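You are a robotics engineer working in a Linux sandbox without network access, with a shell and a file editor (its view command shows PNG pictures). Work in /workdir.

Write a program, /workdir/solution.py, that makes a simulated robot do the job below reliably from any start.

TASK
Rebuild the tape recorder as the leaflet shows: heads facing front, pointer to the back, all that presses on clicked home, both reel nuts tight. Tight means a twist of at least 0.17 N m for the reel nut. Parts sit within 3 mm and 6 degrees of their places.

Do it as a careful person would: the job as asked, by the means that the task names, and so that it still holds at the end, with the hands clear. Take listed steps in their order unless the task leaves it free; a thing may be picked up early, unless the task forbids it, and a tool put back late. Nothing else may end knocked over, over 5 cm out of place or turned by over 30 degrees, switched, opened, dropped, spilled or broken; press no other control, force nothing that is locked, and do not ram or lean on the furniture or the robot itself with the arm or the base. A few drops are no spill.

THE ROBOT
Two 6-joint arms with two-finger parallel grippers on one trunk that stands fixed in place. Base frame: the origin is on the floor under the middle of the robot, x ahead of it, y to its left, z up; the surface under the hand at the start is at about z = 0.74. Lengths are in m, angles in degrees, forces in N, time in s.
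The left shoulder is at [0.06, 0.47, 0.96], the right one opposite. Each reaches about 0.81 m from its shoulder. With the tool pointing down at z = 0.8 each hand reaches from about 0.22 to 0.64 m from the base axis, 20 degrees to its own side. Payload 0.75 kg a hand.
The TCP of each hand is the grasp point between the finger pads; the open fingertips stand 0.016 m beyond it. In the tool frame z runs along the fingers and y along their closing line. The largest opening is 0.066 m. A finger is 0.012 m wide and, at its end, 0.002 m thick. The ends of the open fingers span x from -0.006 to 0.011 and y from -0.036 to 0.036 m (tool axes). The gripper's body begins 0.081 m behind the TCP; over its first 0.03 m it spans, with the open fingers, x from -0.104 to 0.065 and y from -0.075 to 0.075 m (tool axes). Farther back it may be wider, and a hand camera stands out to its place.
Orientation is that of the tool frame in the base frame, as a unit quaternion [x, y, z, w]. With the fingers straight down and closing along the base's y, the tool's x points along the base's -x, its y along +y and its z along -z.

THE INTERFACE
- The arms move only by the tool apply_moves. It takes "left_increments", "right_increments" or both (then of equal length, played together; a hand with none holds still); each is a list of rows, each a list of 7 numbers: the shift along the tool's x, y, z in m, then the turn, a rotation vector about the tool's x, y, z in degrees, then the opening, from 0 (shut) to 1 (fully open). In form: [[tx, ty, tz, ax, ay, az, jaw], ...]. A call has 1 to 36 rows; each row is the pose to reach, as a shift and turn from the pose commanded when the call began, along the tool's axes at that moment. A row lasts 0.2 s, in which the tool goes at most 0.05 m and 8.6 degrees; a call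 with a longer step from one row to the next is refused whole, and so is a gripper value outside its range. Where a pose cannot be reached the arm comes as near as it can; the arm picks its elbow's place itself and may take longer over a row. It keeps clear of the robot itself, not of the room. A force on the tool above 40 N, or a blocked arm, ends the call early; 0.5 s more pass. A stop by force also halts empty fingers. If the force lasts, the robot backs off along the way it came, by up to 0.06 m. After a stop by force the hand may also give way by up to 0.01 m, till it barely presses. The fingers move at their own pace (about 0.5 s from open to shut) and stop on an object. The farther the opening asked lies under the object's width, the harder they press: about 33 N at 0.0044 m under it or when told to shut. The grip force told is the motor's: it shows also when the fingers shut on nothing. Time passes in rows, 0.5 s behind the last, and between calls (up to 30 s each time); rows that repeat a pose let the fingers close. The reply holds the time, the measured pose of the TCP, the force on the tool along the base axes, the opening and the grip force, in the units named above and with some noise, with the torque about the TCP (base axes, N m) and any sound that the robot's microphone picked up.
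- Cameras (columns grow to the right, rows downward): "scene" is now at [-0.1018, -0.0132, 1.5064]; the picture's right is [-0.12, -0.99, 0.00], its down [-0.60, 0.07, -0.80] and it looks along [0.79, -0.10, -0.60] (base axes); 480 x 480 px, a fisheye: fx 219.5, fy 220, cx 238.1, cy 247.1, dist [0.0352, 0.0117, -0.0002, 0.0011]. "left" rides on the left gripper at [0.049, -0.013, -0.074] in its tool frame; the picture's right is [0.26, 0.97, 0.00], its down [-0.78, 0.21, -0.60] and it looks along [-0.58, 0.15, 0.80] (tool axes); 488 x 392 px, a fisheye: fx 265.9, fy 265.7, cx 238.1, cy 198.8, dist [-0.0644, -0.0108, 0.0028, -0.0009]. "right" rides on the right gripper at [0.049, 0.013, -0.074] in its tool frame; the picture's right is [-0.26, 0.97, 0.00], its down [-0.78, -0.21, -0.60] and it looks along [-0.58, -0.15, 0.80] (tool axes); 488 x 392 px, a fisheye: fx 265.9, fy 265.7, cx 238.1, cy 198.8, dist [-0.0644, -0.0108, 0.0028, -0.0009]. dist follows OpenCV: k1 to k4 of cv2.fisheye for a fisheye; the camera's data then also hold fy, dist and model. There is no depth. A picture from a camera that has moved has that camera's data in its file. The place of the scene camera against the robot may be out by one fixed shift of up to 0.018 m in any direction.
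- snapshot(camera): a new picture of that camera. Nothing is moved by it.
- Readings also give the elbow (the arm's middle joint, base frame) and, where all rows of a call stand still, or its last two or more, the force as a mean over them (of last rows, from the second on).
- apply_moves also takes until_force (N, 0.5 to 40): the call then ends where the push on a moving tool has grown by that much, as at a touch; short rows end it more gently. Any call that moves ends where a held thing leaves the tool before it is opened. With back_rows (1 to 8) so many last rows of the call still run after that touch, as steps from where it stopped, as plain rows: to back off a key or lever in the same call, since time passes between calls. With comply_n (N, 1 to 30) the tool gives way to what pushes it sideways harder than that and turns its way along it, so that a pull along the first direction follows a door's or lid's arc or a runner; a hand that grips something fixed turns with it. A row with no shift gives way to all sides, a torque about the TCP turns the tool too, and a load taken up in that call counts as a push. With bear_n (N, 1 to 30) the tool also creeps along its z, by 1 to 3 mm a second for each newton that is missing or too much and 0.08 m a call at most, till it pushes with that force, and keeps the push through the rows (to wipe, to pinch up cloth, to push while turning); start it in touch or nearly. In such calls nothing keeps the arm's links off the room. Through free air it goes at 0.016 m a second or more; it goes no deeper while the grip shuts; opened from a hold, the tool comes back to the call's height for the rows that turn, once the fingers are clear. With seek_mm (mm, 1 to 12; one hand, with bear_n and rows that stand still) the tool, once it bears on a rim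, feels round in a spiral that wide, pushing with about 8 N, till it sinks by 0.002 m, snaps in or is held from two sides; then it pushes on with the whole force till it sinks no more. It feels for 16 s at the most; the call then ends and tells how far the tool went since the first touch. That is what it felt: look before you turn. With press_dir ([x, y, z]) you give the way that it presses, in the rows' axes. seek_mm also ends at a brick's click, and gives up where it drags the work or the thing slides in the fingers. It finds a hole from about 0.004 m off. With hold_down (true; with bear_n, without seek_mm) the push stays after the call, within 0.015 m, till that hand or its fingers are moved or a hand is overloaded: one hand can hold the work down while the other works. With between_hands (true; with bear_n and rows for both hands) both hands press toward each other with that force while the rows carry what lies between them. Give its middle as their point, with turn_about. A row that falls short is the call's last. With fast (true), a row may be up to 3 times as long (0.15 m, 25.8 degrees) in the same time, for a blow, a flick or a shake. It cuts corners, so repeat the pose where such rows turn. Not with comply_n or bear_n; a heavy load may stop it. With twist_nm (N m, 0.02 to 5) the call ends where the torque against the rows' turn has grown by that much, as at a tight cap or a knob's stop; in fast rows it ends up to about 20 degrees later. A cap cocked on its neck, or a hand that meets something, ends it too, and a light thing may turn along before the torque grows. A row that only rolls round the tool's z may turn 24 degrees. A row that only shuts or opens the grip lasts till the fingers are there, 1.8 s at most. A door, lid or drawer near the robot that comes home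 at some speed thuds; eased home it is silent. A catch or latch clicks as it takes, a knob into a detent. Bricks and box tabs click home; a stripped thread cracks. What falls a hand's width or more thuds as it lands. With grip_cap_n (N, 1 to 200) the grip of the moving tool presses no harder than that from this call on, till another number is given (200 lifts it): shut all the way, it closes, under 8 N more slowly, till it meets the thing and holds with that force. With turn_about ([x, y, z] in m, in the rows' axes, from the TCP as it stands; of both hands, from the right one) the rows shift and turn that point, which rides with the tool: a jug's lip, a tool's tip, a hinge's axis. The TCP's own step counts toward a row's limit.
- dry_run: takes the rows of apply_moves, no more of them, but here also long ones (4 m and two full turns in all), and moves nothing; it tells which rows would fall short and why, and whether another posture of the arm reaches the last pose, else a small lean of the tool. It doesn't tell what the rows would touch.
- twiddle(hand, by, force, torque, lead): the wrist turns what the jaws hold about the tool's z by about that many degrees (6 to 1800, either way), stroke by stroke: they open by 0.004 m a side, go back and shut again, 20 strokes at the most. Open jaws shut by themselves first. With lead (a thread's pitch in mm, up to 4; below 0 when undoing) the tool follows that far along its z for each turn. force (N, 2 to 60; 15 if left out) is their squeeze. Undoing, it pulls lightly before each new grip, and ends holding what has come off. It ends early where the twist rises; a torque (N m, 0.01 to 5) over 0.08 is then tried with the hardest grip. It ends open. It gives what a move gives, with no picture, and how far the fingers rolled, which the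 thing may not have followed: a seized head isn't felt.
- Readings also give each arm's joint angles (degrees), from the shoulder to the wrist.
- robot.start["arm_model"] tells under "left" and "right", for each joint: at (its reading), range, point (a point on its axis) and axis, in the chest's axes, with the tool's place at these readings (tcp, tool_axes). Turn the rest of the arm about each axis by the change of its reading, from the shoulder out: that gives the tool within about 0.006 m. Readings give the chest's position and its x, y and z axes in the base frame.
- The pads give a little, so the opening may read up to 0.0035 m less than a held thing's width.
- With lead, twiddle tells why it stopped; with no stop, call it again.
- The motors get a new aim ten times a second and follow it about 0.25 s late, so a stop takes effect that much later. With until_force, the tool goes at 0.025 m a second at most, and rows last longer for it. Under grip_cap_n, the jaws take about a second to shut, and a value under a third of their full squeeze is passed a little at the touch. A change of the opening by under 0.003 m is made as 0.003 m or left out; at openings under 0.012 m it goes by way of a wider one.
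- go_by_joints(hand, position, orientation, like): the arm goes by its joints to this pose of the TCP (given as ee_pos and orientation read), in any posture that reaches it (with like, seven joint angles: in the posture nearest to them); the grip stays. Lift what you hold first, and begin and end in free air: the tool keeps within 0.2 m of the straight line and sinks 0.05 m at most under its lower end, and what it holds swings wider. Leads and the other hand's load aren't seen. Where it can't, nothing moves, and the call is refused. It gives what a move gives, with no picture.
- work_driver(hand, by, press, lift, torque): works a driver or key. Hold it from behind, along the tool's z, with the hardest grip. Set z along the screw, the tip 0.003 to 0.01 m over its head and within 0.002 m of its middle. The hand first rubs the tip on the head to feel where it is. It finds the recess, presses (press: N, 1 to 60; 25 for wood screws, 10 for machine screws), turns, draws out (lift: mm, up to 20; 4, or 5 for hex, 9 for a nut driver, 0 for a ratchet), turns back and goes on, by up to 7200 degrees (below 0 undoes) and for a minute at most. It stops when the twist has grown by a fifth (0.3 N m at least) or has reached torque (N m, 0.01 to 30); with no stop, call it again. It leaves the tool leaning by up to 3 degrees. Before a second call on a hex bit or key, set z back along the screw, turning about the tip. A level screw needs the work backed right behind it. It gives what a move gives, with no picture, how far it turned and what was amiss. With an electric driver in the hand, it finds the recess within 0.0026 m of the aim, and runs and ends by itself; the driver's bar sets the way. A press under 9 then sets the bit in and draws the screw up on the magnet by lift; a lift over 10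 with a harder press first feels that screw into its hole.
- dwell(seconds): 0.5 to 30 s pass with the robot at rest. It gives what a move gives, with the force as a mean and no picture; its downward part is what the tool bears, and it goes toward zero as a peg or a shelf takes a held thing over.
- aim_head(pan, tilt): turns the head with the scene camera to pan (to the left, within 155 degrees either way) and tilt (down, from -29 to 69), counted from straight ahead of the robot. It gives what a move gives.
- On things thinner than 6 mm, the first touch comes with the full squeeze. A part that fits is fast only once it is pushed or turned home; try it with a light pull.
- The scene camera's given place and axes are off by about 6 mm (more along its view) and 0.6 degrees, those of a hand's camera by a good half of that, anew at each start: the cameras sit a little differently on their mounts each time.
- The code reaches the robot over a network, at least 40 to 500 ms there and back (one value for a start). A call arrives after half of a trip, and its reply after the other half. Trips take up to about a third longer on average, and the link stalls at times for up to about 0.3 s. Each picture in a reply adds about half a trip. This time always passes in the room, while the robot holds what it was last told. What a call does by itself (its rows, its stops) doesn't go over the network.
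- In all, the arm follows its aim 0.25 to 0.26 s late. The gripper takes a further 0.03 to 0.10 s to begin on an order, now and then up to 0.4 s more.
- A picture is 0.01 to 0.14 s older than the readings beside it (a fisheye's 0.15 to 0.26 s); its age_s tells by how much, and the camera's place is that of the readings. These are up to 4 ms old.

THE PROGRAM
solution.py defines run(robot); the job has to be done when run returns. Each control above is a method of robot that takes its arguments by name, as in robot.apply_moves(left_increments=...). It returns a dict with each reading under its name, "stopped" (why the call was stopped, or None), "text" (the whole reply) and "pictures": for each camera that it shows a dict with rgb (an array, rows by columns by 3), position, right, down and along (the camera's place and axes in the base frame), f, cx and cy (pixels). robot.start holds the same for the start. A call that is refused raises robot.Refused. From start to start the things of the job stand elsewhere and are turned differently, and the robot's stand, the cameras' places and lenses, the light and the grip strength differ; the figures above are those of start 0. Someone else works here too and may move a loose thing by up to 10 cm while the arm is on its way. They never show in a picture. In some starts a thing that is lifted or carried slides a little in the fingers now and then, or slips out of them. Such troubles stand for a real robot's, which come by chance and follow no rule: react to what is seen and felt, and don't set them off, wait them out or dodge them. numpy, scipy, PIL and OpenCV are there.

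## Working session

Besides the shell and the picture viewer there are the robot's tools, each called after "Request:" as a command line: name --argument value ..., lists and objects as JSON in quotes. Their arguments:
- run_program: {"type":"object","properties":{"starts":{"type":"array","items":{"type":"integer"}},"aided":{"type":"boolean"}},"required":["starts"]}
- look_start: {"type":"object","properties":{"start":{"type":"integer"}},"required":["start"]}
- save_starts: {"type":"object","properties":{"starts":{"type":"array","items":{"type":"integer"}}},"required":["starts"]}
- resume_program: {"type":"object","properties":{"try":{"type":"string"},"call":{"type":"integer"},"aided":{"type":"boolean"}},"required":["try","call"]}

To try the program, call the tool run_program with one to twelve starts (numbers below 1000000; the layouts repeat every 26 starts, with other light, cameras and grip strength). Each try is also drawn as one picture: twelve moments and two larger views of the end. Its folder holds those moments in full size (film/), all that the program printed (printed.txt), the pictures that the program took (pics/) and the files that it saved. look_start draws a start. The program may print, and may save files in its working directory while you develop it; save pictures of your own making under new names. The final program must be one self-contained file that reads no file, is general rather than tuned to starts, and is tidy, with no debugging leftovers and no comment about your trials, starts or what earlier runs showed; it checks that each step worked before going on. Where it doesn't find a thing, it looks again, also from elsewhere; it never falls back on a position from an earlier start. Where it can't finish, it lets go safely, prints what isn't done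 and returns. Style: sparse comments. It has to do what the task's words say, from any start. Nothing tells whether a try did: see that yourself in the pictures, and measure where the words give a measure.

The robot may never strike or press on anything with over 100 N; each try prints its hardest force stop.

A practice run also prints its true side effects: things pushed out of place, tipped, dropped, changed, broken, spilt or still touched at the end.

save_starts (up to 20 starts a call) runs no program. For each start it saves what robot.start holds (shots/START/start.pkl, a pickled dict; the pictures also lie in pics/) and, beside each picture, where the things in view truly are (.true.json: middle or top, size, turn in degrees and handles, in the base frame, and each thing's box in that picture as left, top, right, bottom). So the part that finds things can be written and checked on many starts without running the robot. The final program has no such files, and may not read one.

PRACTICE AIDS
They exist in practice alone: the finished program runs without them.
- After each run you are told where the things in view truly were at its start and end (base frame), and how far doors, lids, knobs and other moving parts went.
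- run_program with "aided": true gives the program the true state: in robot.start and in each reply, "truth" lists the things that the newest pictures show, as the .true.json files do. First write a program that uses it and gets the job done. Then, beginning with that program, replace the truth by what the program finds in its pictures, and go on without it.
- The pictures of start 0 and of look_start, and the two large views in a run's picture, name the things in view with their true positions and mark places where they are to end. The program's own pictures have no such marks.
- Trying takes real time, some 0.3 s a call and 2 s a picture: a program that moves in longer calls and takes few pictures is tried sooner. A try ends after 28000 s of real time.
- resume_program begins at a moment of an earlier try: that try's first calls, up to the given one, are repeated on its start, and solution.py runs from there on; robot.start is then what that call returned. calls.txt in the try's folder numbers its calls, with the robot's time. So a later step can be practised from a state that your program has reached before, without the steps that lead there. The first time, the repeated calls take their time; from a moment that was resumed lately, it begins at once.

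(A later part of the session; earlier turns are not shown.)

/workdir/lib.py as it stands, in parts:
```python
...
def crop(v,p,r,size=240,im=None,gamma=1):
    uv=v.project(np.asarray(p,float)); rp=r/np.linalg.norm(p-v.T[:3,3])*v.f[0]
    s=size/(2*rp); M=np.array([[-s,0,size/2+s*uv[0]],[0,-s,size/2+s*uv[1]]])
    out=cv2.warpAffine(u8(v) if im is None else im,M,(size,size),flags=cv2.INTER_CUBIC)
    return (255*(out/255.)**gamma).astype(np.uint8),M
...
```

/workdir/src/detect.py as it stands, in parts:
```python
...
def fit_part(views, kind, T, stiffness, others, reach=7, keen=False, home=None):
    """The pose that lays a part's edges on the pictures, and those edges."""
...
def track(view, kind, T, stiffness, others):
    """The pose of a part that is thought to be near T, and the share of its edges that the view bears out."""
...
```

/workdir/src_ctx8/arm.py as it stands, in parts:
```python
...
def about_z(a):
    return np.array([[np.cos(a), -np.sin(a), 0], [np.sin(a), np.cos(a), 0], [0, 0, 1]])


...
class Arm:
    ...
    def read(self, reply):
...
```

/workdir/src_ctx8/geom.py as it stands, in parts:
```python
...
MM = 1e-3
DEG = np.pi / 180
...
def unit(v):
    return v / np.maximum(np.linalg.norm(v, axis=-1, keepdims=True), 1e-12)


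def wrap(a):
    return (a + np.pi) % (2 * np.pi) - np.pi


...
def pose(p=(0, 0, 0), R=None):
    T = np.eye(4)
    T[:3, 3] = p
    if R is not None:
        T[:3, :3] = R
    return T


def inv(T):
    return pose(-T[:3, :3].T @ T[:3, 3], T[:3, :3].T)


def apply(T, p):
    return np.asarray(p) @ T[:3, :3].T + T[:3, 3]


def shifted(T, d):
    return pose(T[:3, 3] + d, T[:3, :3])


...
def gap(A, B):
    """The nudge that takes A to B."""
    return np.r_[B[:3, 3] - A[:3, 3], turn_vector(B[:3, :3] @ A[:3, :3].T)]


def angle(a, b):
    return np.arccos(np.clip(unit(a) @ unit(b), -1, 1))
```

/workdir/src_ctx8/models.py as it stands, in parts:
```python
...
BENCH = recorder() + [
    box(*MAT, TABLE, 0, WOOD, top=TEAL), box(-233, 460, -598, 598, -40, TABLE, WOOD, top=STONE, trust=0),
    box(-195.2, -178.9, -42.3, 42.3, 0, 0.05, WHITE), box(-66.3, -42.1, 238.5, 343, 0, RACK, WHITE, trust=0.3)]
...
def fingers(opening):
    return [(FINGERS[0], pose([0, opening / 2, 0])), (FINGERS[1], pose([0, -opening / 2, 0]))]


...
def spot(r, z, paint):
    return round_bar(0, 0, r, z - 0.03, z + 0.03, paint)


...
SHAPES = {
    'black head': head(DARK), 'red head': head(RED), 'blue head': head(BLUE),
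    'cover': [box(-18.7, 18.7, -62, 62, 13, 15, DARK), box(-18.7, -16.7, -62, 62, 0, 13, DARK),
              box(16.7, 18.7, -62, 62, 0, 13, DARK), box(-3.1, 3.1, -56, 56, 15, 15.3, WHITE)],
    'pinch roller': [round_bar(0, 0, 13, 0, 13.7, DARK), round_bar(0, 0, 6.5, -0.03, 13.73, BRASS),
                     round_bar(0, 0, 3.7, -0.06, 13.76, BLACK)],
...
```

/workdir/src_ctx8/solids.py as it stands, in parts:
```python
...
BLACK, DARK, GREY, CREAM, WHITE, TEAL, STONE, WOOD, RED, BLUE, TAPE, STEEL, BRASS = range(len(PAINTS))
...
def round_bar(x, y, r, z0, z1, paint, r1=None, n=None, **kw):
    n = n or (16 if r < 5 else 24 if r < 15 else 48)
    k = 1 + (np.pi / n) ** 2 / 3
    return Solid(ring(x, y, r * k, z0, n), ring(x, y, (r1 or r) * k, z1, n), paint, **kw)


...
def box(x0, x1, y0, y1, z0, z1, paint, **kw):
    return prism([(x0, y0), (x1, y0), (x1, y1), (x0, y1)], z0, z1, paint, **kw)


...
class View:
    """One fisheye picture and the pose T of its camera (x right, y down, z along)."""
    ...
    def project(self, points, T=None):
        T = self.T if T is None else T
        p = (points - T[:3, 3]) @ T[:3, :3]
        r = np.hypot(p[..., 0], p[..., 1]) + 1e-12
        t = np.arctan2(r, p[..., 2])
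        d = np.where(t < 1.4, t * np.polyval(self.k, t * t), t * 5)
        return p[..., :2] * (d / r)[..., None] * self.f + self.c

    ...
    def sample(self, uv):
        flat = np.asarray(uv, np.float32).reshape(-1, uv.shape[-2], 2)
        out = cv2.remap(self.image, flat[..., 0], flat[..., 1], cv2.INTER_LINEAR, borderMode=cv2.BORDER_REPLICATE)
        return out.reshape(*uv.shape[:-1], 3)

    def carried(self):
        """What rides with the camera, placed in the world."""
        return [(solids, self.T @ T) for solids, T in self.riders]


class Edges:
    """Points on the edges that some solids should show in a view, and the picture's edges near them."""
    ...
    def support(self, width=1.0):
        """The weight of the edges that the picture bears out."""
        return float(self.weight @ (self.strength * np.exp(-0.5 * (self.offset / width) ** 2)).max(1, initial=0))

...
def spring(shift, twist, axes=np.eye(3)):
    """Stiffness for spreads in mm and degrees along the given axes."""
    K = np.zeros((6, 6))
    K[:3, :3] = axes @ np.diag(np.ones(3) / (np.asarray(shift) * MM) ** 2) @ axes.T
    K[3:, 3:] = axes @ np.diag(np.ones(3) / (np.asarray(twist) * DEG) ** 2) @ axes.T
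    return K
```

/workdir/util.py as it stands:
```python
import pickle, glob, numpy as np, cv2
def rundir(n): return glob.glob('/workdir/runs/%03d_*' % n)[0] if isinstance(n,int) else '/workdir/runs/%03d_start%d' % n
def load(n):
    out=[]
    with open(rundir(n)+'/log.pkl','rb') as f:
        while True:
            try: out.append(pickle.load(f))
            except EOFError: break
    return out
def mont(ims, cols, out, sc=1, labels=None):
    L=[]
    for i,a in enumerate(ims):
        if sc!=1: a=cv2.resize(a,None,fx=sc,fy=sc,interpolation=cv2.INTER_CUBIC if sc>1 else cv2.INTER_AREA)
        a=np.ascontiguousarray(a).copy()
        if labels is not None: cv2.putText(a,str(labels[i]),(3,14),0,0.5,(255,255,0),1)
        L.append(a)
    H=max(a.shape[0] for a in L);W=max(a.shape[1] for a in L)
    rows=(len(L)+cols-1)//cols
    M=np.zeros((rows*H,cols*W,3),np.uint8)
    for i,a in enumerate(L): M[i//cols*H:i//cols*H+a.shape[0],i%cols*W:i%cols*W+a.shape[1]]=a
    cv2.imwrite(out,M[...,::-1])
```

View /workdir/v/a.png

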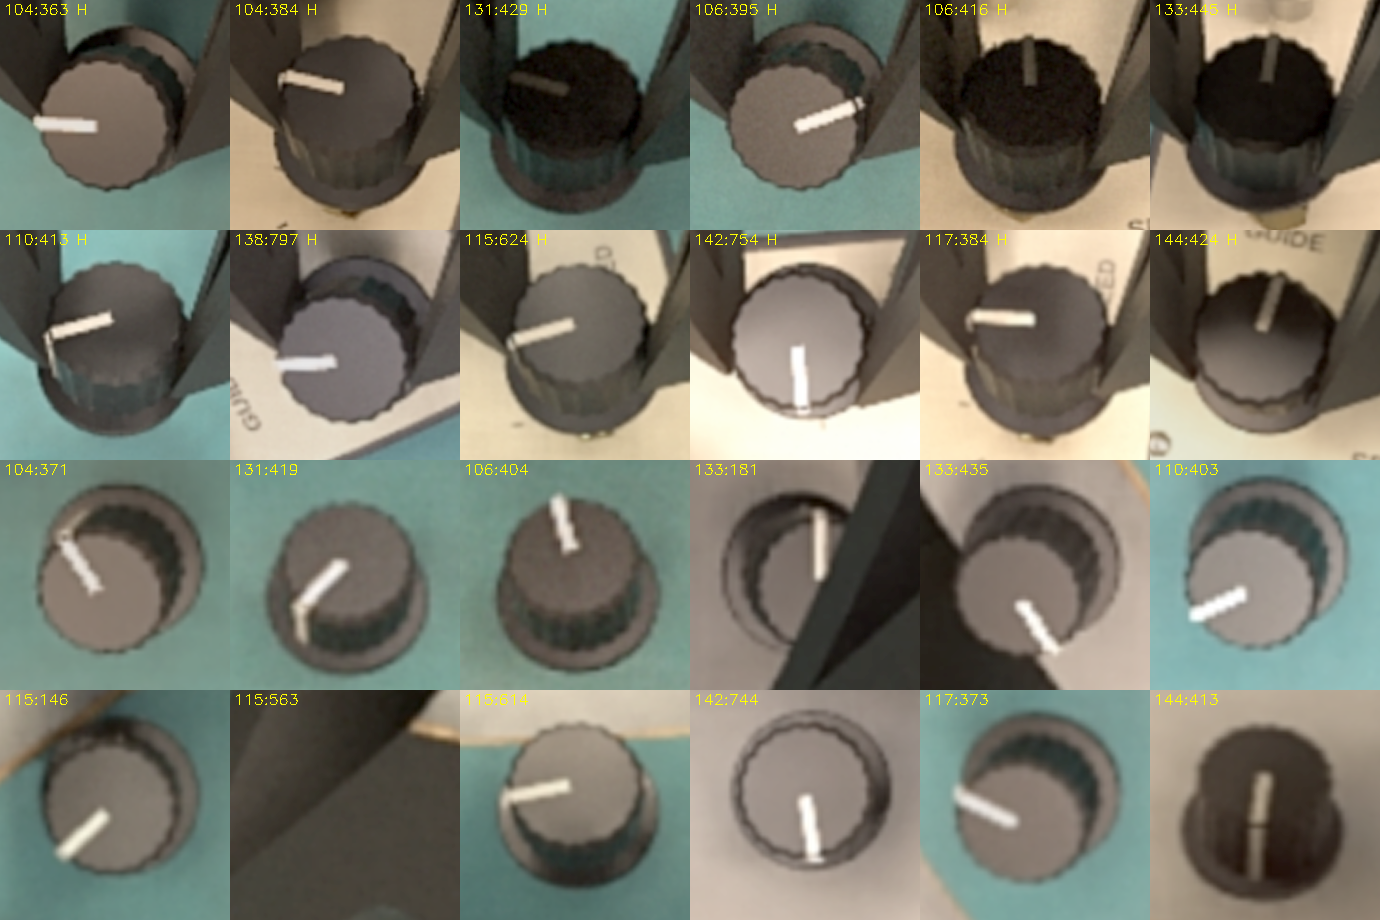

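```bash
cd /workdir && cat > t_knob2.py <<'EOF'
from lib import *
K=pickle.load(open('knobs.pkl','rb'))
def mk(d):
    v=View.__new__(View); vars(v).update(d['view']); v.riders=[(s,inv(d['info']['mount'])@T) for s,T in fingers(d['info']['opening'])]; return v
def pointer(view,T,w=0.9,e=0.45,lo=-3.8,hi=3.8):
    turns=np.arange(-24,24.1,0.5)*DEG
    aside=np.arange(-2.5,2.55,0.125)
    along=np.linspace(lo,hi,16)
    across=np.array([-w-e,-w+e,w-e,w+e])
    a,s,c,l=np.meshgrid(turns,aside,across,along,indexing='ij')
    p=np.stack([6+l*np.cos(a)-(c+s)*np.sin(a),l*np.sin(a)+(c+s)*np.cos(a),17.4+0*a],-1)*MM
    uv=view.project(apply(T,p))
    L=np.log(view.sample(uv.reshape(len(turns),-1,2)).mean(-1)+10).reshape(a.shape)
    r=(np.minimum(L[:,:,1]-L[:,:,0],9)+L[:,:,2]-L[:,:,3]).mean(-1)/2
    i,j=np.unravel_index(r.argmax(),r.shape)
    prof=r.max(1); wgt=np.maximum(prof-0.9*prof.max(),0)
    return np.average(turns,weights=wgt), r.max(), aside[j]
rng=np.random.default_rng(0)
E=[]
for d in K:
    v=mk(d); R=about_z((d['yaw']+90)*DEG)
    T=pose(d['c']-Z*.00865,R)
    if d['held']: 
        T=d['info']['held'][1].copy(); T=T@pose(R=about_z(wrap((d['yaw']+90)*DEG-np.arctan2(T[1,0],T[0,0]))))
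    a0=rng.normal()*6*DEG
    T1=shifted(T@pose(R=about_z(a0)),rng.normal(size=3)*.0005)
    a,r,s=pointer(v,T1)
    E.append(((a+a0)/DEG,r,d['held']))
    if abs(a+a0)>1.2*DEG or r<.15: print(d['s'],d['n'],d['held'],'err %.1f r %.2f s %.1f tilt %.0f yaw %s d %.0f'%((a+a0)/DEG,r,s,d['tilt'],d['yaw'],np.linalg.norm(d['c']-v.T[:3,3])/MM))
E=np.array(E); ok=E[:,1]>.15
for h in (0,1): m=ok&(E[:,2]==h); print(h,m.sum(),E[m,0].mean(),E[m,0].std(),np.sort(E[m,1])[:5])
EOF
OMP_NUM_THREADS=1 timeout 300 python -u t_knob2.py | cut -c1-150 | head -50
```

```text
104 363 True err -2.5 r 0.79 s 0.0 tilt 4 yaw 58.0 d 94
106 408 False err -3.1 r 0.90 s -0.1 tilt 0 yaw -104.0 d 133
106 414 True err 2.1 r 1.24 s -1.2 tilt 1 yaw -105.0 d 99
106 428 False err 2.5 r 0.98 s 0.1 tilt 0 yaw -91.0 d 127
133 181 False err 1.3 r 0.73 s 0.0 tilt 0 yaw 177.0 d 167
133 184 False err 3.0 r 0.52 s -1.1 tilt 0 yaw 177.0 d 169
133 445 True err 1.7 r 0.97 s 1.8 tilt 2 yaw -90.0 d 107
110 425 False err 2.4 r 0.30 s -0.5 tilt 0 yaw -86.0 d 127
110 816 False err -1.4 r 0.58 s 1.4 tilt 0 yaw -86.0 d 175
115 148 False err -1.5 r 0.62 s -1.2 tilt 0 yaw 100.0 d 148
115 205 False err 33.0 r 0.05 s -1.5 tilt 0 yaw 100.0 d 152
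115 563 False err 32.9 r 0.12 s -2.5 tilt 0 yaw 100.0 d 162
115 612 False err -1.3 r 0.67 s -1.1 tilt 0 yaw 100.0 d 165
115 639 False err -30.7 r 0.05 s -2.0 tilt 0 yaw -85.0 d 173
142 741 False err 3.9 r 0.36 s 0.4 tilt 0 yaw -78.0 d 168
142 744 False err 2.2 r 0.46 s 1.2 tilt 0 yaw -78.0 d 136
117 371 False err 2.5 r 0.44 s -1.5 tilt 0 yaw 32.0 d 163
117 375 False err 1.7 r 0.66 s -0.5 tilt 0 yaw 32.0 d 134
117 396 False err 1.4 r 0.56 s -0.4 tilt 0 yaw -87.0 d 134
144 411 False err -2.4 r 0.34 s -0.5 tilt 0 yaw 100.0 d 166
144 424 True err 1.2 r 0.91 s 0.9 tilt 4 yaw -95.0 d 105
121 459 False err -1.5 r 0.45 s -0.5 tilt 0 yaw 167.0 d 166
121 482 False err 2.1 r 0.52 s 0.1 tilt 0 yaw -93.0 d 133
149 385 False err -1.5 r 0.72 s 0.4 tilt 0 yaw -133.0 d 164
0 50 0.19629732740405192 1.3445316757518735 [0.3  0.34 0.34 0.35 0.36]
1 27 0.06207344944131083 0.9364441757213657 [0.43 0.44 0.59 0.65 0.66]
```

```bash
cd /workdir && for s in 104 106 133 110 117 144; do echo "== $s"; awk '/===== knob/{f=1} /===== platform/{f=0} f' runs/014_start$s/out.txt | grep -v "look\|travel miss" | cut -c1-170 | tail -16; done
```

```text
== 104
357 t606 l at the grasp [ 0.4 -1.1  1. ] F [-4. -1.  4.] open 32.8 
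      refit 0.47 [-0.6  0.3 -0.1 -0.7 -0.7 -0.4]
      refit 0.51 [ 0.3  0.2 -0.7 -0.6  0.4  1.3]
365 t619 l set down [-0.3 -0.4 -0.5] F [-6. -1.  5.] open 20.9 
      found 3817 lead 0.62 knob at [-120.1  320.2    8.7] yaw 148 tilt 0 TRUE off [ 0.6 -0.2 -0. ] yaw 149 tilt 0
   plan knob cost 0.1 left SEAT w 22 [-120  320   10] hd 59 lean -4 -> [-86 112  81] hd -88 lean -4 
      sighted 0.60 [ 0.5 -0.   0.1 -0.  -0.  -2. ] knob at [-119.6  320.1    8.8] yaw 146 tilt 0 TRUE off [ 0.1 -0.1 -0.1] yaw 149 tilt 0
377 t639 l at the grasp [-1.1  0.1 -0.5] F [-0. -1.  2.] open 32.8 
      refit 0.55 [ 1.8  0.  -0.2 -0.5  2.9  2.5]
      refit 0.50 [-0.1  0.1  0.1  0.2  0.9 -1. ]
      over knob at [-87.4 111.1 102. ] yaw 1 tilt 1 TRUE off [ 0.9 -0.1  0.7] yaw 4 tilt 3
386 t654 l peck knob aim [0. 0.] level 0.0 landed [ 1.3  0.6 -4.3] F [1. 0. 3.] open 20.5 
387 t656 l down [1.7 0.3 0.5] F [-1. -1.  7.] open 20.5 
388 t657 l push 8 [ 0.6 -0.   1. ] F [-4.  2. 15.] open 20.5 | heard: snap
      after knob at [-86.1 112.   79.9] yaw 0 tilt 0 TRUE off [ 0.6  0.  -0.2] yaw 3 tilt 0
393 t661 l MOUNTED knob clicked True F [ 0.  0. -4.] open 27.4 
== 106
      refit 0.51 [-0.1  0.3  0.5  0.5 -0.6 -2. ]
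      refit 0.51 [-0.6  0.3  1.8  0.4 -5.5 -2.1]
398 t744 l set down [-0.7 -0.7 -0.1] F [-8.  0.  4.] open 20.7 
      found 3618 lead 0.56 knob at [-119.9  319.4    8.7] yaw -16 tilt 0 TRUE off [ 0.4 -0.4 -0. ] yaw -14 tilt 0
   plan knob cost 0.0 left SEAT w 22 [-120  319   10] hd -34 lean +0 -> [-86 112  81] hd -18 lean +0 
      sighted 0.58 [-0.4 -0.1  0.1 -0.   0.   1.8] knob at [-120.3  319.3    8.8] yaw -14 tilt 0 TRUE off [ 0.8 -0.3 -0.1] yaw -14 tilt 0
410 t770 l at the grasp [ 0.1 -0.6 -0.1] F [ 1. -2.  3.] open 32.7 
      refit 0.58 [-0.2  0.3 -0.2 -0.   2.   0.1]
      refit 0.57 [ 0.4 -0.1 -0.4  0.2  0.6 -0. ]
      over knob at [-86.6 109.7 100.4] yaw -0 tilt 1 TRUE off [ 1.1 -0.7  0.3] yaw 0 tilt 2
420 t783 l peck knob aim [0. 0.] level 0.0 landed [ 0.4 -0.3 -0.1] F [ 1. -1. 11.] open 21.0 
421 t786 l peck knob aim [-0.6  0.3] level 0.2 landed [-0.4  0.6 -5.7] F [1. 0. 4.] open 21.0 
422 t787 l down [0.1 0.4 0.9] F [ 2. -2.  7.] open 21.0 
423 t788 l push 8 [0.9 0.  1.4] F [-4.  4. 17.] open 21.0 | heard: snap
      after knob at [-86.1 112.   79.9] yaw -0 tilt 0 TRUE off [ 0.6  0.  -0.2] yaw -1 tilt 0
428 t793 l MOUNTED knob clicked True F [-0.  1. -4.] open 27.9 
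== 133
===== knob
      found 2549 lead 0.35 knob at [-222.8  146.4   -2.9] yaw -95 tilt 0 TRUE off [ 0.3 -0.4  0.6] yaw -93 tilt 0
   plan knob cost 0.1 left SEAT w 22 [-223  146   -2] hd -100 lean +0 -> [-86 112  81] hd -5 lean +0 
      sighted 0.62 [ 0.4 -0.3 -0.1 -0.  -0.   1.7] knob at [-222.5  146.2   -3. ] yaw -93 tilt 0 TRUE off [-0.  -0.2  0.7] yaw -93 tilt 0
439 t738 l at the grasp [-0.   0.5  0.5] F [ 2. -1.  3.] open 32.9 
      refit 0.53 [-2.4  0.   1.6 -0.   2.  -2. ]
      refit 0.56 [-0.4  0.1  0.8 -0.4  0.6 -0.8]
      over knob at [-86.4 115.  102.7] yaw 1 tilt 1 TRUE off [ 0.9 -0.  -0. ] yaw 0 tilt 2
448 t750 l peck knob aim [0. 0.] level 0.0 landed [-0.3 -0.4 -4.3] F [ 0. -1.  4.] open 20.5 
449 t751 l down [-0.3 -0.5  0.8] F [ 3. -3.  6.] open 20.5 
450 t752 l push 8 [0.4 0.4 1.4] F [-2.  1. 15.] open 20.5 | heard: snap
      after knob at [-86.1 112.   79.9] yaw 0 tilt 0 TRUE off [ 0.6  0.  -0.2] yaw -1 tilt 0
455 t757 l MOUNTED knob clicked True F [-1.  1. -5.] open 27.5 
== 110
      refit 0.52 [-2.5  0.3  1.2 -0.3 -0.4 -0.3]
      refit 0.50 [-0.8  0.4  1.8  0.2 -6.1 -1.3]
395 t724 l set down [-0.5 -0.6 -0.6] F [-8.  0.  4.] open 20.8 
      found 3742 lead 0.33 knob at [-119.3  318.2    8.7] yaw -171 tilt 0 TRUE off [ 0.8 -1.2 -0. ] yaw -170 tilt 0
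   plan knob cost 0.2 left SEAT w 22 [-119  318   10] hd 72 lean -4 -> [-86 112  81] hd -116 lean -4 
      sighted 0.59 [ 0.3 -0.5  0.1 -0.  -0.  -3.4] knob at [-118.9  317.7    8.9] yaw -174 tilt 0 TRUE off [ 0.4 -0.7 -0.2] yaw -170 tilt 0
409 t747 l at the grasp [ 0.3 -0.1  0.3] F [ 2. -0.  3.] open 32.8 
      refit 0.61 [ 0.3  0.1 -1.2 -0.2  2.7 -1. ]
      refit 0.55 [-0.2  0.   0.2 -0.1  0.2 -0.9]
      over knob at [-85.6 107.4 103.5] yaw 0 tilt 1 TRUE off [ 1.1 -0.4  0.2] yaw 4 tilt 3
417 t761 l peck knob aim [0. 0.] level 0.0 landed [-0.5 -0.3 -1.6] F [ 4. -3. 11.] open 20.8 
418 t762 l   deeper [-1.4 -0.7 -9.5] F [ 0. -1.  7.] open 20.8 
419 t764 l down [-1.1 -0.8  0.4] F [ 8. -8.  0.] open 20.8 
420 t765 l push 8 [ 0.3 -0.1  0.7] F [ 2. -2. 16.] open 20.8 | heard: snap
      after knob at [-86.1 112.   79.9] yaw -0 tilt 0 TRUE off [ 0.6 -0.  -0.2] yaw 4 tilt 0
425 t769 l MOUNTED knob clicked True F [-1. -0. -4.] open 27.7 
== 117
===== knob
      found 3621 lead 0.36 knob at [-170.3  183.5    8.7] yaw 123 tilt 0 TRUE off [-0.2 -0.5 -0. ] yaw 122 tilt 0
   plan knob cost 0.1 left SEAT w 22 [-170  183   10] hd 27 lean -4 -> [-86 112  81] hd -95 lean -4 
      sighted 0.60 [-0.9 -0.3  0.2 -0.   0.  -4.7] knob at [-171.2  183.2    8.9] yaw 118 tilt 0 TRUE off [ 0.7 -0.2 -0.2] yaw 122 tilt 0
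378 t767 l at the grasp [-0.2 -1.   0.7] F [ 3. -2. -1.] open 32.6 
      refit 0.56 [-1.3  0.2  0.6  0.1  2.4  0.4]
      refit 0.57 [-0.1  0.  -0.   0.4 -0.2 -0.8]
      over knob at [-86.4 110.9 100. ] yaw 1 tilt 1 TRUE off [0.9 0.1 0.7] yaw 5 tilt 3
388 t784 l peck knob aim [0. 0.] level 0.0 landed [ 1.3  1.3 -1.5] F [ 2. -1.  6.] open 20.7 
389 t786 l   deeper [ 0.6  1.6 -9.5] F [ 2. -2.  9.] open 20.7 
390 t787 l down [0.8 1.7 0.1] F [ 4. -4.  5.] open 20.7 
391 t789 l push 8 [0.4 0.  1.1] F [-2.  1. 16.] open 20.7 | heard: snap
      after knob at [-86.1 112.   79.9] yaw 0 tilt 0 TRUE off [ 0.6  0.  -0.2] yaw 3 tilt 0
396 t794 l MOUNTED knob clicked True F [-2. -0. -5.] open 27.8 
== 144
===== knob
      found 2425 lead 0.57 knob at [165.7 312.2  -2.9] yaw -169 tilt 0 TRUE off [ 1.8 -0.2  0.6] yaw -170 tilt 0
   plan knob cost 1.1 left SEAT w 22 [166 312  -2] hd -166 lean -19 -> [-86 112  81] hd 1 lean -19 
      sighted 0.54 [ 4.6 -0.4  0.2  0.  -0.   0.9] knob at [170.3 311.8  -2.6] yaw -168 tilt 0 TRUE off [-2.8  0.2  0.3] yaw -170 tilt 0
418 t860 l at the grasp [1.1 0.3 0.5] F [ 9. -2. -2.] open 32.6 
      refit 0.57 [-2.7 -0.   0.   0.5  3.9 -2.4]
      refit 0.61 [ 0.4  0.1 -0.9 -0.4 -0.5  1.4]
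      over knob at [-84.1 110.1 102.3] yaw -1 tilt 1 TRUE off [ 0.6 -0.1  1.4] yaw -5 tilt 4
428 t879 l peck knob aim [0. 0.] level 0.0 landed [-0.4  0.7 -4.2] F [-0. -2.  3.] open 20.4 
429 t880 l down [-0.3  0.4  0.2] F [ 2. -1.  4.] open 20.4 
430 t882 l push 8 [ 0.2 -0.4  1.3] F [ 1. -2. 12.] open 20.4 
431 t883 l push 13 [ 0.1 -0.3  0. ] F [-6.  3. 21.] open 20.4 | heard: snap
      after knob at [-86.1 112.   79.9] yaw -0 tilt 0 TRUE off [ 0.6 -0.  -0.2] yaw -4 tilt 0
436 t888 l MOUNTED knob clicked True F [-3.  2. -4.] open 27.4 
```

```bash
cd /workdir && cat > t_knob3.py <<'EOF'
from lib import *
K=pickle.load(open('knobs.pkl','rb'))
def mk(d):
    v=View.__new__(View); vars(v).update(d['view']); v.riders=[(s,inv(d['info']['mount'])@T) for s,T in fingers(d['info']['opening'])]; return v
ims=[];lab=[]
sel=[d for d in K if d['held']][1::3][:8]+[d for d in K if not d['held'] and np.linalg.norm(d['c']-d['view']['T'][:3,3])<.14][::4][:4]
for d in sel:
    v=mk(d); R=about_z((d['yaw']+90)*DEG)
    T=pose(d['c']-Z*.00865,R)
    if d['held']: T=d['info']['held'][1]
    T,sh=track(v,'knob',T,spring(1.5,(.3,.3,1)) if not d['held'] else spring(1.5,(2,2,2)),[(BENCH,np.eye(4))])
    im,M=crop(v,d['c'],.018,350,gamma=.6)
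    e=Edges(v,[(SHAPES['knob'],T)],[(BENCH,np.eye(4))]+v.carried(),3,2.0,True)
    ok=(e.strength*np.exp(-.5*e.offset**2)).max(1,initial=0)
    im=np.ascontiguousarray(im)
    for p,o in zip(e.uv,ok):
        q=M@np.r_[p,1]; cv2.circle(im,(int(q[0]*16),int(q[1]*16)),20,(0,255,0) if o>.4 else (255,0,255),-1,cv2.LINE_AA,4)
    ims.append(im); lab.append('%d:%d %.2f tilt %.0f/%d'%(d['s'],d['n'],sh,angle(T[:3,2],Z)/DEG,d['tilt']))
mont(ims,4,'v/a.png',labels=lab)
EOF
OMP_NUM_THREADS=1 timeout 300 python -u t_knob3.py | cut -c1-150 | head -50
```

```text
(no output)
```

View /workdir/v/a.png

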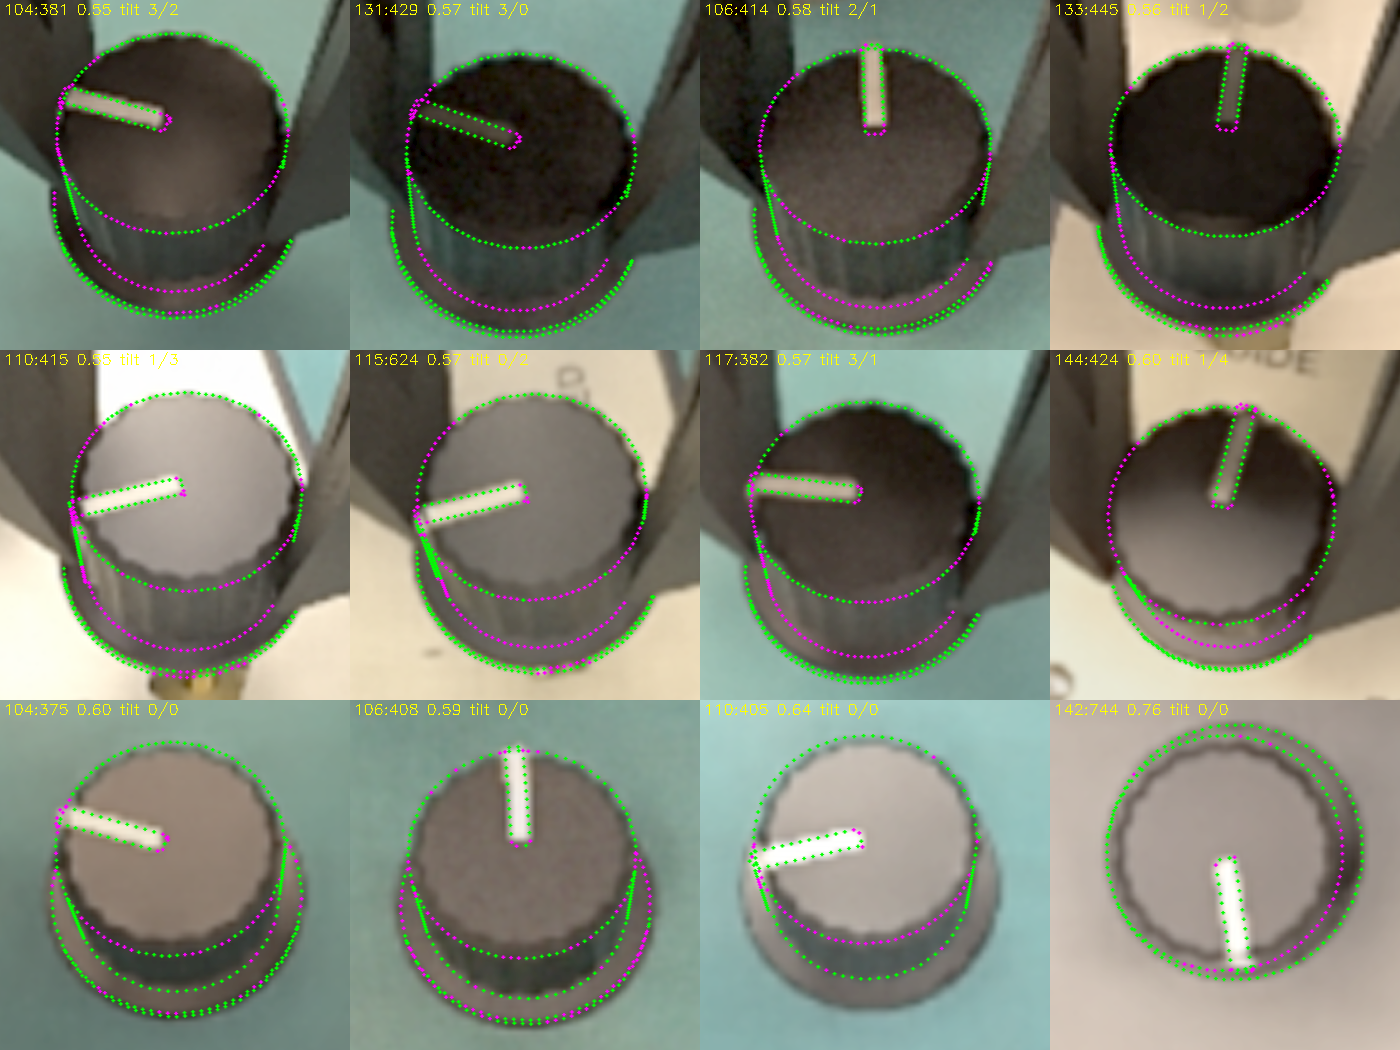

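```bash
cd /workdir && cat > t_knob4.py <<'EOF'
from lib import *
K=pickle.load(open('knobs.pkl','rb'))
def mk(d):
    v=View.__new__(View); vars(v).update(d['view']); v.riders=[(s,inv(d['info']['mount'])@T) for s,T in fingers(d['info']['opening'])]; return v
# radial profile: for a circle (r,z), mean edge strength on the visible near/far halves, after centring on the pointer+top
sel=[d for d in K if d['tilt']<=1 and np.linalg.norm(d['c']-d['view']['T'][:3,3])<.14]
print(len(sel))
def model(p):
    rs,zs,z1,rb,z2,rt,z3,x0,x1=p
    return [round_bar(0,0,rs,0,zs,DARK),round_bar(0,0,rb,z1,z2,DARK),round_bar(0,0,rt,z2,z3,DARK,trust=1),box(x0,x1,-.9,.9,z3-.3,z3+.3,WHITE)]
V=[mk(d) for d in sel]
Ts=[pose(d['c']-Z*.00865,about_z((d['yaw']+90)*DEG)) for d in sel]
B=[(BENCH,np.eye(4))]
Ts=[track(v,'knob',T,spring((1,1,.3),(.05,.05,.5)),B)[0] for v,T in zip(V,Ts)]
rs=np.arange(8.5,14.6,.15); zs=np.arange(-1,19,.25)
acc=np.zeros((2,len(zs),len(rs))); cnt=0
for v,T in zip(V,Ts):
    L=np.log(v.image.mean(-1)+10); g=ndimage.gaussian_gradient_magnitude(L,.6); 
    eye=apply(inv(T),v.T[:3,3]); a0=np.arctan2(eye[1],eye[0])
    if np.hypot(eye[0],eye[1])/eye[2]<.15: continue
    for k,aa in enumerate((np.linspace(-80,80,33),np.linspace(100,260,33))):
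        a=a0+aa*DEG
        P=np.stack(np.broadcast_arrays(rs[None,:,None]*np.cos(a),rs[None,:,None]*np.sin(a),zs[:,None,None]),-1)*MM
        uv=v.project(apply(T,P)); s=ndimage.map_coordinates(g,[uv[...,1],uv[...,0]],order=1)
        acc[k]+=np.minimum(s,.12).mean(-1)
    cnt+=1
print(cnt)
acc=np.concatenate([acc,acc.sum(0,keepdims=True)/2])/cnt
ims=[cv2.resize(cv2.applyColorMap((a[::-1]/acc.max()*255).astype(np.uint8),cv2.COLORMAP_JET)[...,::-1],None,fx=6*1.5,fy=10*1.0,interpolation=cv2.INTER_NEAREST) for a in acc]
mont(ims,3,'v/a.png',labels=['near r 8.5..14.5, z 19..-1','far','both'])
m=acc[2]; pk=(m==ndimage.maximum_filter(m,5))
for i,j in zip(*np.nonzero(pk)): print('z %.2f r %.2f  %.3f'%(zs[i],rs[j],m[i,j]))
EOF
OMP_NUM_THREADS=1 timeout 300 python -u t_knob4.py | cut -c1-150 | head -50
```

```text
35
31
z 4.00 r 14.20  0.095
z 5.00 r 11.05  0.073
z 6.75 r 11.35  0.073
z 12.50 r 12.25  0.090
z 17.50 r 10.75  0.103
z 18.75 r 9.70  0.110
```

View /workdir/v/a.png

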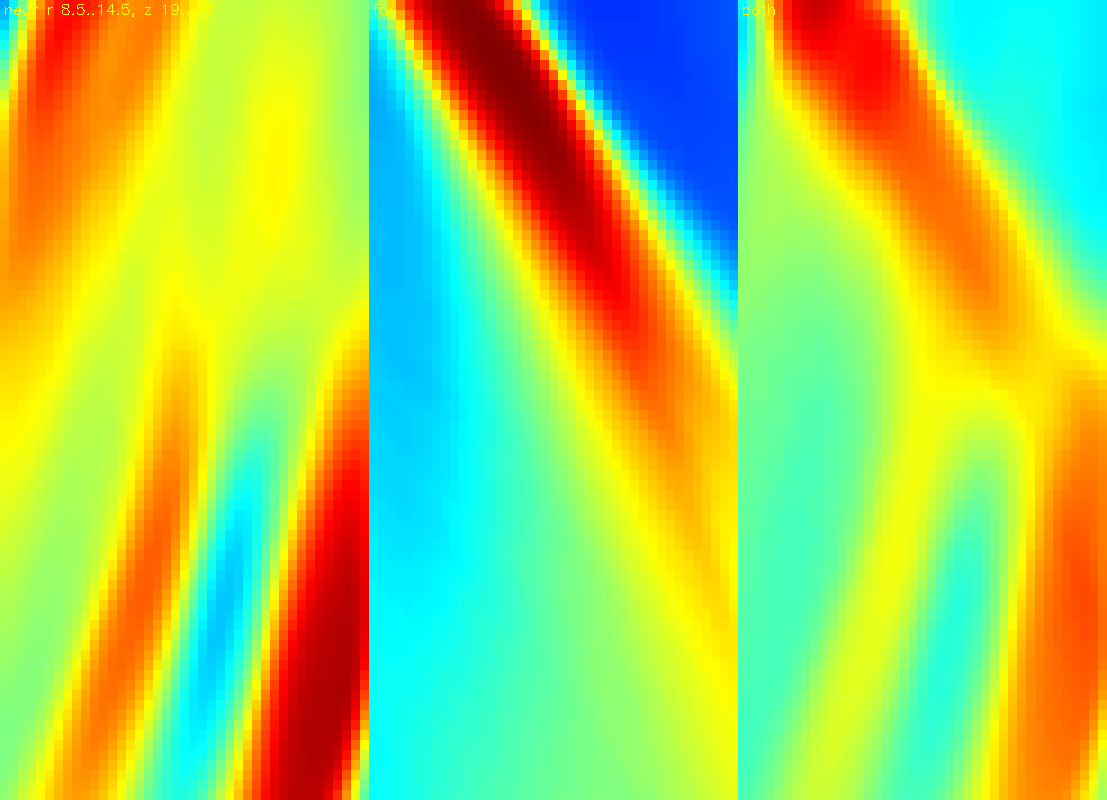

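```bash
cd /workdir && cat > t_knob5.py <<'EOF'
from lib import *
K=pickle.load(open('knobs.pkl','rb'))
def mk(d):
    v=View.__new__(View); vars(v).update(d['view']); v.riders=[(s,inv(d['info']['mount'])@T) for s,T in fingers(d['info']['opening'])]; return v
sel=[d for d in K if d['tilt']<=1 and np.linalg.norm(d['c']-d['view']['T'][:3,3])<.14]
def model(p):
    rs,zs,z1,rb,z2,rt,z3,x0,x1,w=p
    return [round_bar(0,0,rs,0,zs,DARK),round_bar(0,0,rb,zs,z2,DARK),round_bar(0,0,rb,z2,z3,DARK,r1=rt),spot(3.3,0,BLACK),box(x0,x1,-w,w,z3-.3,z3+.2,WHITE),box(rb-.3,rb+.3,-.8,.8,3.5,z2,WHITE)]
V=[mk(d) for d in sel]
T0=[pose(d['c']-Z*.00865+[.0006,0,0],about_z((d['yaw']+90)*DEG)) for d in sel]
B=[(BENCH[:2]+BENCH[-6:],np.eye(4))]
Ts=[track(v,'knob',T,spring((1,1,.3),(.05,.05,.5)),B)[0] for v,T in zip(V,T0)]
def score(p):
    SHAPES['knob']=model(p); tot=0
    for v,T,H in zip(V,Ts,T0):
        F,(e,)=fit_part([v],'knob',T,spring((1,1,.15),(.05,.05,.7)),B,3,True,H)
        tot+=e.support(.6)/e.weight.sum()
    return tot/len(V)
def bias():
    out=[]
    for v,T in zip(V,Ts):
        F,s=track(v,'knob',T,spring(1.5,(1.2,1.2,2)),B)
        eye=unit((v.T[:3,3]-T[:3,3])*[1,1,0]); out.append([F[:3,2]@eye/DEG,F[:3,2]@np.cross(Z,eye)/DEG,gap(T,F)[5]/DEG,gap(T,F)[2]/MM,s])
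    out=np.array(out); print('  bias',out.mean(0),'sd',out.std(0))
bias()
p=np.array([13.4,2.2,3,10.8,16,10.0,17.1,1,10.8,.9]); best=score(p); print(best); bias()
for step in (.4,.2,.1):
  for it in range(2):
    for i in (0,1,3,4,5,6,7,8,9):
        for sg in (1,-1):
            q=p.copy(); q[i]+=sg*step*(2 if i in(1,4) else .5 if i==9 else 1); 
            if q[4]>q[6]-.2: continue
            s=score(q)
            if s>best: best,p=s,q; break
    print(step,'%.3f'%best,p)
SHAPES['knob']=model(p); bias()
EOF
OMP_NUM_THREADS=1 timeout 550 python -u t_knob5.py | cut -c1-150 | head -50
```

```text
  bias [-1.69 -0.18  0.12 -0.75  0.61] sd [1.42 1.19 1.58 1.62 0.06]
0.3976316726057932
  bias [-2.94 -0.18  0.57  1.05  0.63] sd [1.15 0.94 2.06 1.36 0.06]
0.4 0.547 [13.8  1.4  3.  10.8 16.8  9.6 17.5  1.  11.2  0.9]
0.4 0.570 [14.2  1.4  3.  10.8 16.   9.6 17.5  1.  11.2  0.9]
0.2 0.577 [14.2  1.   3.  10.8 16.   9.6 17.3  1.  11.2  0.9]
0.2 0.577 [14.2  0.6  3.  10.8 16.   9.6 17.3  1.  11.2  0.9]
0.1 0.581 [14.1   0.8   3.   10.8  16.2   9.6  17.4   1.   11.2   0.95]
0.1 0.582 [14.1   0.8   3.   10.8  16.2   9.6  17.5   1.   11.2   0.95]
  bias [-0.25  0.02  0.44 -0.19  0.67] sd [1.06 0.54 1.35 0.9  0.06]
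```

```bash
cd /workdir && python - <<'EOF'
s=open('t_knob5.py').read()
s=s.replace("round_bar(0,0,rs,0,zs,DARK),round_bar(0,0,rb,zs,z2,DARK)","round_bar(0,0,rs,0,zs,DARK),round_bar(0,0,rs,zs,z1,DARK,r1=rb,trust=0),round_bar(0,0,rb,z1,z2,DARK)")
s=s.replace("p=np.array([13.4,2.2,3,10.8,16,10.0,17.1,1,10.8,.9])","p=np.array([14.1,.8,3,10.8,16.2,9.6,17.4,1,11.2,.95])").replace("(0,1,3,4,5,6,7,8,9)","(0,1,2,3,4,5,6)").replace("(2 if i in(1,4)","(2 if i in(1,2,4)").replace("if q[4]>q[6]-.2: continue","if q[4]>q[6]-.2 or q[1]<.3 or q[2]<q[1]+.2: continue")
open('t_knob6.py','w').write(s)
EOF
OMP_NUM_THREADS=1 timeout 550 python -u t_knob6.py | cut -c1-150 | head -50
```

```text
  bias [-1.69 -0.18  0.12 -0.75  0.61] sd [1.42 1.19 1.58 1.62 0.06]
0.5951717627702376
  bias [-0.55  0.02  0.46 -0.07  0.69] sd [1.1  0.57 1.28 0.78 0.07]
0.4 0.595 [14.1   0.8   3.   10.8  16.2   9.6  17.4   1.   11.2   0.95]
0.4 0.595 [14.1   0.8   3.   10.8  16.2   9.6  17.4   1.   11.2   0.95]
0.2 0.595 [14.1   0.8   3.   10.8  16.2   9.6  17.4   1.   11.2   0.95]
0.2 0.595 [14.1   0.8   3.   10.8  16.2   9.6  17.4   1.   11.2   0.95]
0.1 0.601 [14.1   0.6   2.8  10.9  16.    9.6  17.4   1.   11.2   0.95]
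0.1 0.601 [14.1   0.6   2.8  10.9  16.    9.6  17.4   1.   11.2   0.95]
  bias [-0.48  0.06  0.56 -0.19  0.69] sd [0.79 0.52 1.15 0.7  0.07]
```

```bash
cd /workdir && for s in 104 131 106 133 110 138 115 142 117 144 121 149; do echo "== $s"; grep -h "after .* head\|thumbed\|snap" runs/014_start$s/out.txt | sed -n '1,9p' | cut -c1-130 | sed 's/at \[.*TRUE/TRUE/' ; done 2>&1 | head -70
```

```text
== 104
80 t174 l push 8 [ 0.1 -0.2  2. ] F [ 2. -2. 18.] open 17.3 | heard: snap
      after black head TRUE off [0.5 0.  0.7] yaw -1 tilt 2
104 t210 l push 8 [ 0.1 -0.3  1.9] F [ 2. -2. 17.] open 14.8 | heard: snap
      after red head TRUE off [0.5 0.  0.7] yaw 1 tilt 0
132 t254 l push 8 [ 0.1 -0.   2.9] F [-2.  2. 17.] open 17.3 | heard: snap
      after blue head TRUE off [0.5 0.  0.7] yaw 0 tilt 0
157 t295 l push 8 [ 0.3 -0.4  2.9] F [-4.  4. 17.] open 37.1 | heard: snap
267 t467 l push 8 [ 0.5 -0.   2.9] F [-3.  2. 17.] open 14.0 | heard: snap
295 t510 r   deeper [-1.8 -0.1 -9.2] F [-2. -1. 11.] open 14.0 | heard: snap
== 131
56 t132 l down [0.9 0.4 0.6] F [-12.  14.  -0.] open 17.4 | heard: snap
      after black head TRUE off [ 0.5 -0.   1.7] yaw 0 tilt 1
      thumbed black head TRUE off [ 0.5 -0.   0.7] yaw 0 tilt 0
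95 t191 l push 8 [-0.3  0.1  1.5] F [-6.  7. 13.] open 17.0 | heard: snap
      after red head TRUE off [ 0.5 -0.   0.7] yaw 0 tilt 0
      thumbed red head TRUE off [ 0.5 -0.   0.7] yaw 0 tilt 0
164 t325 r push 8 [0.  0.7 1.9] F [-12. -12.  18.] open 17.4 | heard: snap
      after blue head TRUE off [0.5 1.  0.7] yaw 0 tilt 4
      thumbed blue head TRUE off [0.5 0.  0.7] yaw -1 tilt 0
== 106
58 t136 l push 13 [ 0.2 -0.3  1.3] F [-8.  8. 21.] open 17.1 | heard: snap
      after black head TRUE off [ 0.5 -0.   0.7] yaw 0 tilt 1
88 t187 l push 8 [0.2 0.3 2. ] F [-5.  5. 14.] open 17.1 | heard: snap
      after red head TRUE off [ 0.5 -0.   1.7] yaw 0 tilt 1
120 t245 l push 8 [ 0.1 -0.2  2.1] F [ 2. -1. 17.] open 17.1 | heard: snap
      after blue head TRUE off [0.5 0.  0.7] yaw 1 tilt 1
171 t335 l push 13 [ 0.3 -0.4  3.5] F [-4.  4. 23.] open 37.2 | heard: snap
296 t562 r push 8 [-0.1  0.4  2.6] F [-1. -1. 16.] open 13.8 | heard: snap
323 t604 r push 8 [-0.1  0.   2.1] F [ 4.  3. 18.] open 14.1 | heard: snap
== 133
60 t132 l push 8 [ 0.2 -0.2  2. ] F [-9.  9. 16.] open 17.3 | heard: snap
      after black head TRUE off [ 0.5 -0.   0.7] yaw 1 tilt 1
      thumbed black head TRUE off [ 0.5 -0.   0.7] yaw 1 tilt 0
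118 t218 l push 8 [-0.2 -0.1  1.6] F [-4.  3. 15.] open 17.3 | heard: snap
      after red head TRUE off [ 0.5 -0.   0.7] yaw 0 tilt 1
      thumbed red head TRUE off [ 0.5 -0.   0.7] yaw 0 tilt 0
157 t276 l push 8 [-0.3  0.2  1.9] F [-3.  4. 16.] open 17.3 | heard: snap
      after blue head TRUE off [ 0.5 -0.   0.7] yaw 0 tilt 1
      thumbed blue head TRUE off [ 0.5 -0.   0.7] yaw 0 tilt 0
== 110
62 t145 l   deeper [-0.8 -1.8 -9.1] F [ 2. -3.  8.] open 17.2 | heard: snap
      after black head TRUE off [ 0.5 -0.   0.7] yaw 0 tilt 2
94 t199 l push 8 [0.  0.2 1.9] F [ 2. -3. 15.] open 17.2 | heard: snap
      after red head TRUE off [ 0.5 -0.   0.7] yaw 0 tilt 1
145 t287 l push 8 [0.4 0.2 2.1] F [-5.  6. 17.] open 17.2 | heard: snap
      after blue head TRUE off [ 0.5 -1.   0.7] yaw 0 tilt 5
176 t344 l push 13 [0.  0.3 4.1] F [-5.  5. 24.] open 37.2 | heard: snap
294 t544 r push 8 [ 0.4 -0.4  2.9] F [-6. -6. 16.] open 13.9 | heard: snap
320 t584 r push 8 [ 0.5 -0.4  2.7] F [-0. -0. 17.] open 13.7 | heard: snap
== 138
55 t149 l down [-1.9 -0.9  0.2] F [-6.  6.  3.] open 17.1 | heard: snap
      after black head TRUE off [0.5 0.  0.7] yaw 0 tilt 1
      thumbed black head TRUE off [0.5 0.  0.7] yaw 0 tilt 0
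93 t213 l push 8 [0.4 0.4 2.3] F [ 0. -0. 17.] open 14.8 | heard: snap
      after red head TRUE off [0.5 0.  0.7] yaw 0 tilt 1
      thumbed red head TRUE off [0.5 0.  0.7] yaw 1 tilt 0
130 t279 l   deeper [-1.6  0.  -8.2] F [-1.  2. 10.] open 17.4 | heard: snap
      after blue head TRUE off [ 0.5 -0.   0.7] yaw -1 tilt 0
      thumbed blue head TRUE off [ 0.5 -0.   0.7] yaw 0 tilt 0
== 115
82 t184 l down [ 1.   0.2 -0.9] F [ 9. -9.  8.] open 17.1 | heard: snap
      after black head TRUE off [0.5 0.  0.7] yaw 0 tilt 1
135 t293 r   deeper [-1.4 -0.2 -9.6] F [2. 3. 8.] open 17.1 | heard: snap
      after red head TRUE off [0.5 0.  0.7] yaw 0 tilt 1
194 t405 r   deeper [-1.6  0.4 -9.4] F [ 1. -1.  9.] open 17.1 | heard: snap
      after blue head TRUE off [ 0.5 -0.   0.7] yaw 0 tilt 2
222 t454 l push 8 [ 0.7 -0.3  2.8] F [ 3. -3. 18.] open 37.1 | heard: snap
389 t731 r push 8 [-0.   0.1  3.3] F [ 3.  3. 16.] open 13.6 | heard: snap
419 t774 r push 8 [ 0.6 -0.   2.4] F [ 3.  2. 15.] open 13.6 | heard: snap
```

```bash
cd /workdir && for k in cover cap; do grep -h "after $k" runs/014_start*/out.txt | sed 's/at \[.*TRUE/TRUE/' | sort | uniq -c | sort -rn | head -12; done; grep -B12 -h "thumbed blue" runs/014_start131/out.txt | cut -c1-140; grep -c "snap" runs/014_start*/out.txt | tr '\n' ' '
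```

```text
      3       after cover TRUE off [ 0.5 -0.   0.4] yaw -180 tilt 0
      2       after cover TRUE off [0.5 0.  0.4] yaw 0 tilt 0
      2       after cover TRUE off [ 0.5 -0.   0.4] yaw 0 tilt 0
      2       after cover TRUE off [ 0.5 -0.   0.3] yaw -180 tilt 0
      1       after cover TRUE off [0.5 0.  0.4] yaw -180 tilt 0
      1       after cover TRUE off [0.5 0.  0.3] yaw 0 tilt 0
      1       after cover TRUE off [ 0.5 -0.   0.3] yaw 0 tilt 0
      2       after cap TRUE off [ 0.5 -0.   0.4] yaw 115 tilt 0
      1       after cap TRUE off [0.5 0.  0.4] yaw 74 tilt 0
      1       after cap TRUE off [0.5 0.  0.4] yaw 60 tilt 0
      1       after cap TRUE off [0.5 0.  0.4] yaw 57 tilt 0
      1       after cap TRUE off [0.5 0.  0.4] yaw 53 tilt 0
      1       after cap TRUE off [0.5 0.  0.4] yaw 36 tilt 0
      1       after cap TRUE off [0.5 0.  0.4] yaw 21 tilt 0
      1       after cap TRUE off [0.5 0.  0.4] yaw 161 tilt 0
      1       after cap TRUE off [0.5 0.  0.4] yaw 146 tilt 0
      1       after cap TRUE off [0.5 0.  0.4] yaw 104 tilt 0
      1       after cap TRUE off [0.5 0.  0.4] yaw 100 tilt 0
      1       after cap TRUE off [0.5 0.  0.4] yaw -94 tilt 0
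162 t323 r   deeper [-1.3  0.2 -5.9] F [-6. -8. 14.] open 17.0 
163 t324 r down [-1.5  0.9  2.8] F [ -7. -10.   9.] open 17.4 
164 t325 r push 8 [0.  0.7 1.9] F [-12. -12.  18.] open 17.4 | heard: snap
169 look r sup 0.75 corr [ 0.3 -0.   0.1 -0.   0.1  0. ]
      after blue head at [-52. -22.  82.] yaw -0 tilt 0 TRUE off [0.5 1.  0.7] yaw 0 tilt 4
170 t336 r travel miss [-0.3 -0.4  0.9 -0.1  0.  -0.2] F [ -8. -11.  -1.] open 66.0 
171 look r sup 0.90 corr [ 1.5  1.3  1.2  0.2 -0.2 -0.3]
175 t342 r push 6 [0.5 0.6 1.2] F [2. 2. 7.] open 0.0 
176 t343 r push 14 [ 0.6 -0.4  0.6] F [ 5.  5. 15.] open 0.0 
177 t345 r push 20 [ 0.8 -0.5  0.3] F [ 4.  4. 27.] open 0.0 
178 t346 r push 25 [ 0.8 -0.5  0.1] F [ 0. -1. 33.] open 0.0 
181 look r sup 0.89 corr [-0.4 -0.3 -0.3 -0.  -0.1  0. ]
      thumbed blue head at [-52. -22.  82.] yaw -0 tilt 0 TRUE off [0.5 0.  0.7] yaw -1 tilt 0
runs/014_start104/out.txt:8 runs/014_start106/out.txt:8 runs/014_start110/out.txt:8 runs/014_start115/out.txt:8 runs/014_start117/out.txt:8 runs/014_start121/out.txt:8 runs/014_start131/out.txt:8 runs/014_start133/out.txt:8 runs/014_start138/out.txt:6 runs/014_start142/out.txt:7 runs/014_start144/out.txt:8 runs/014_start149/out.txt:8 
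```

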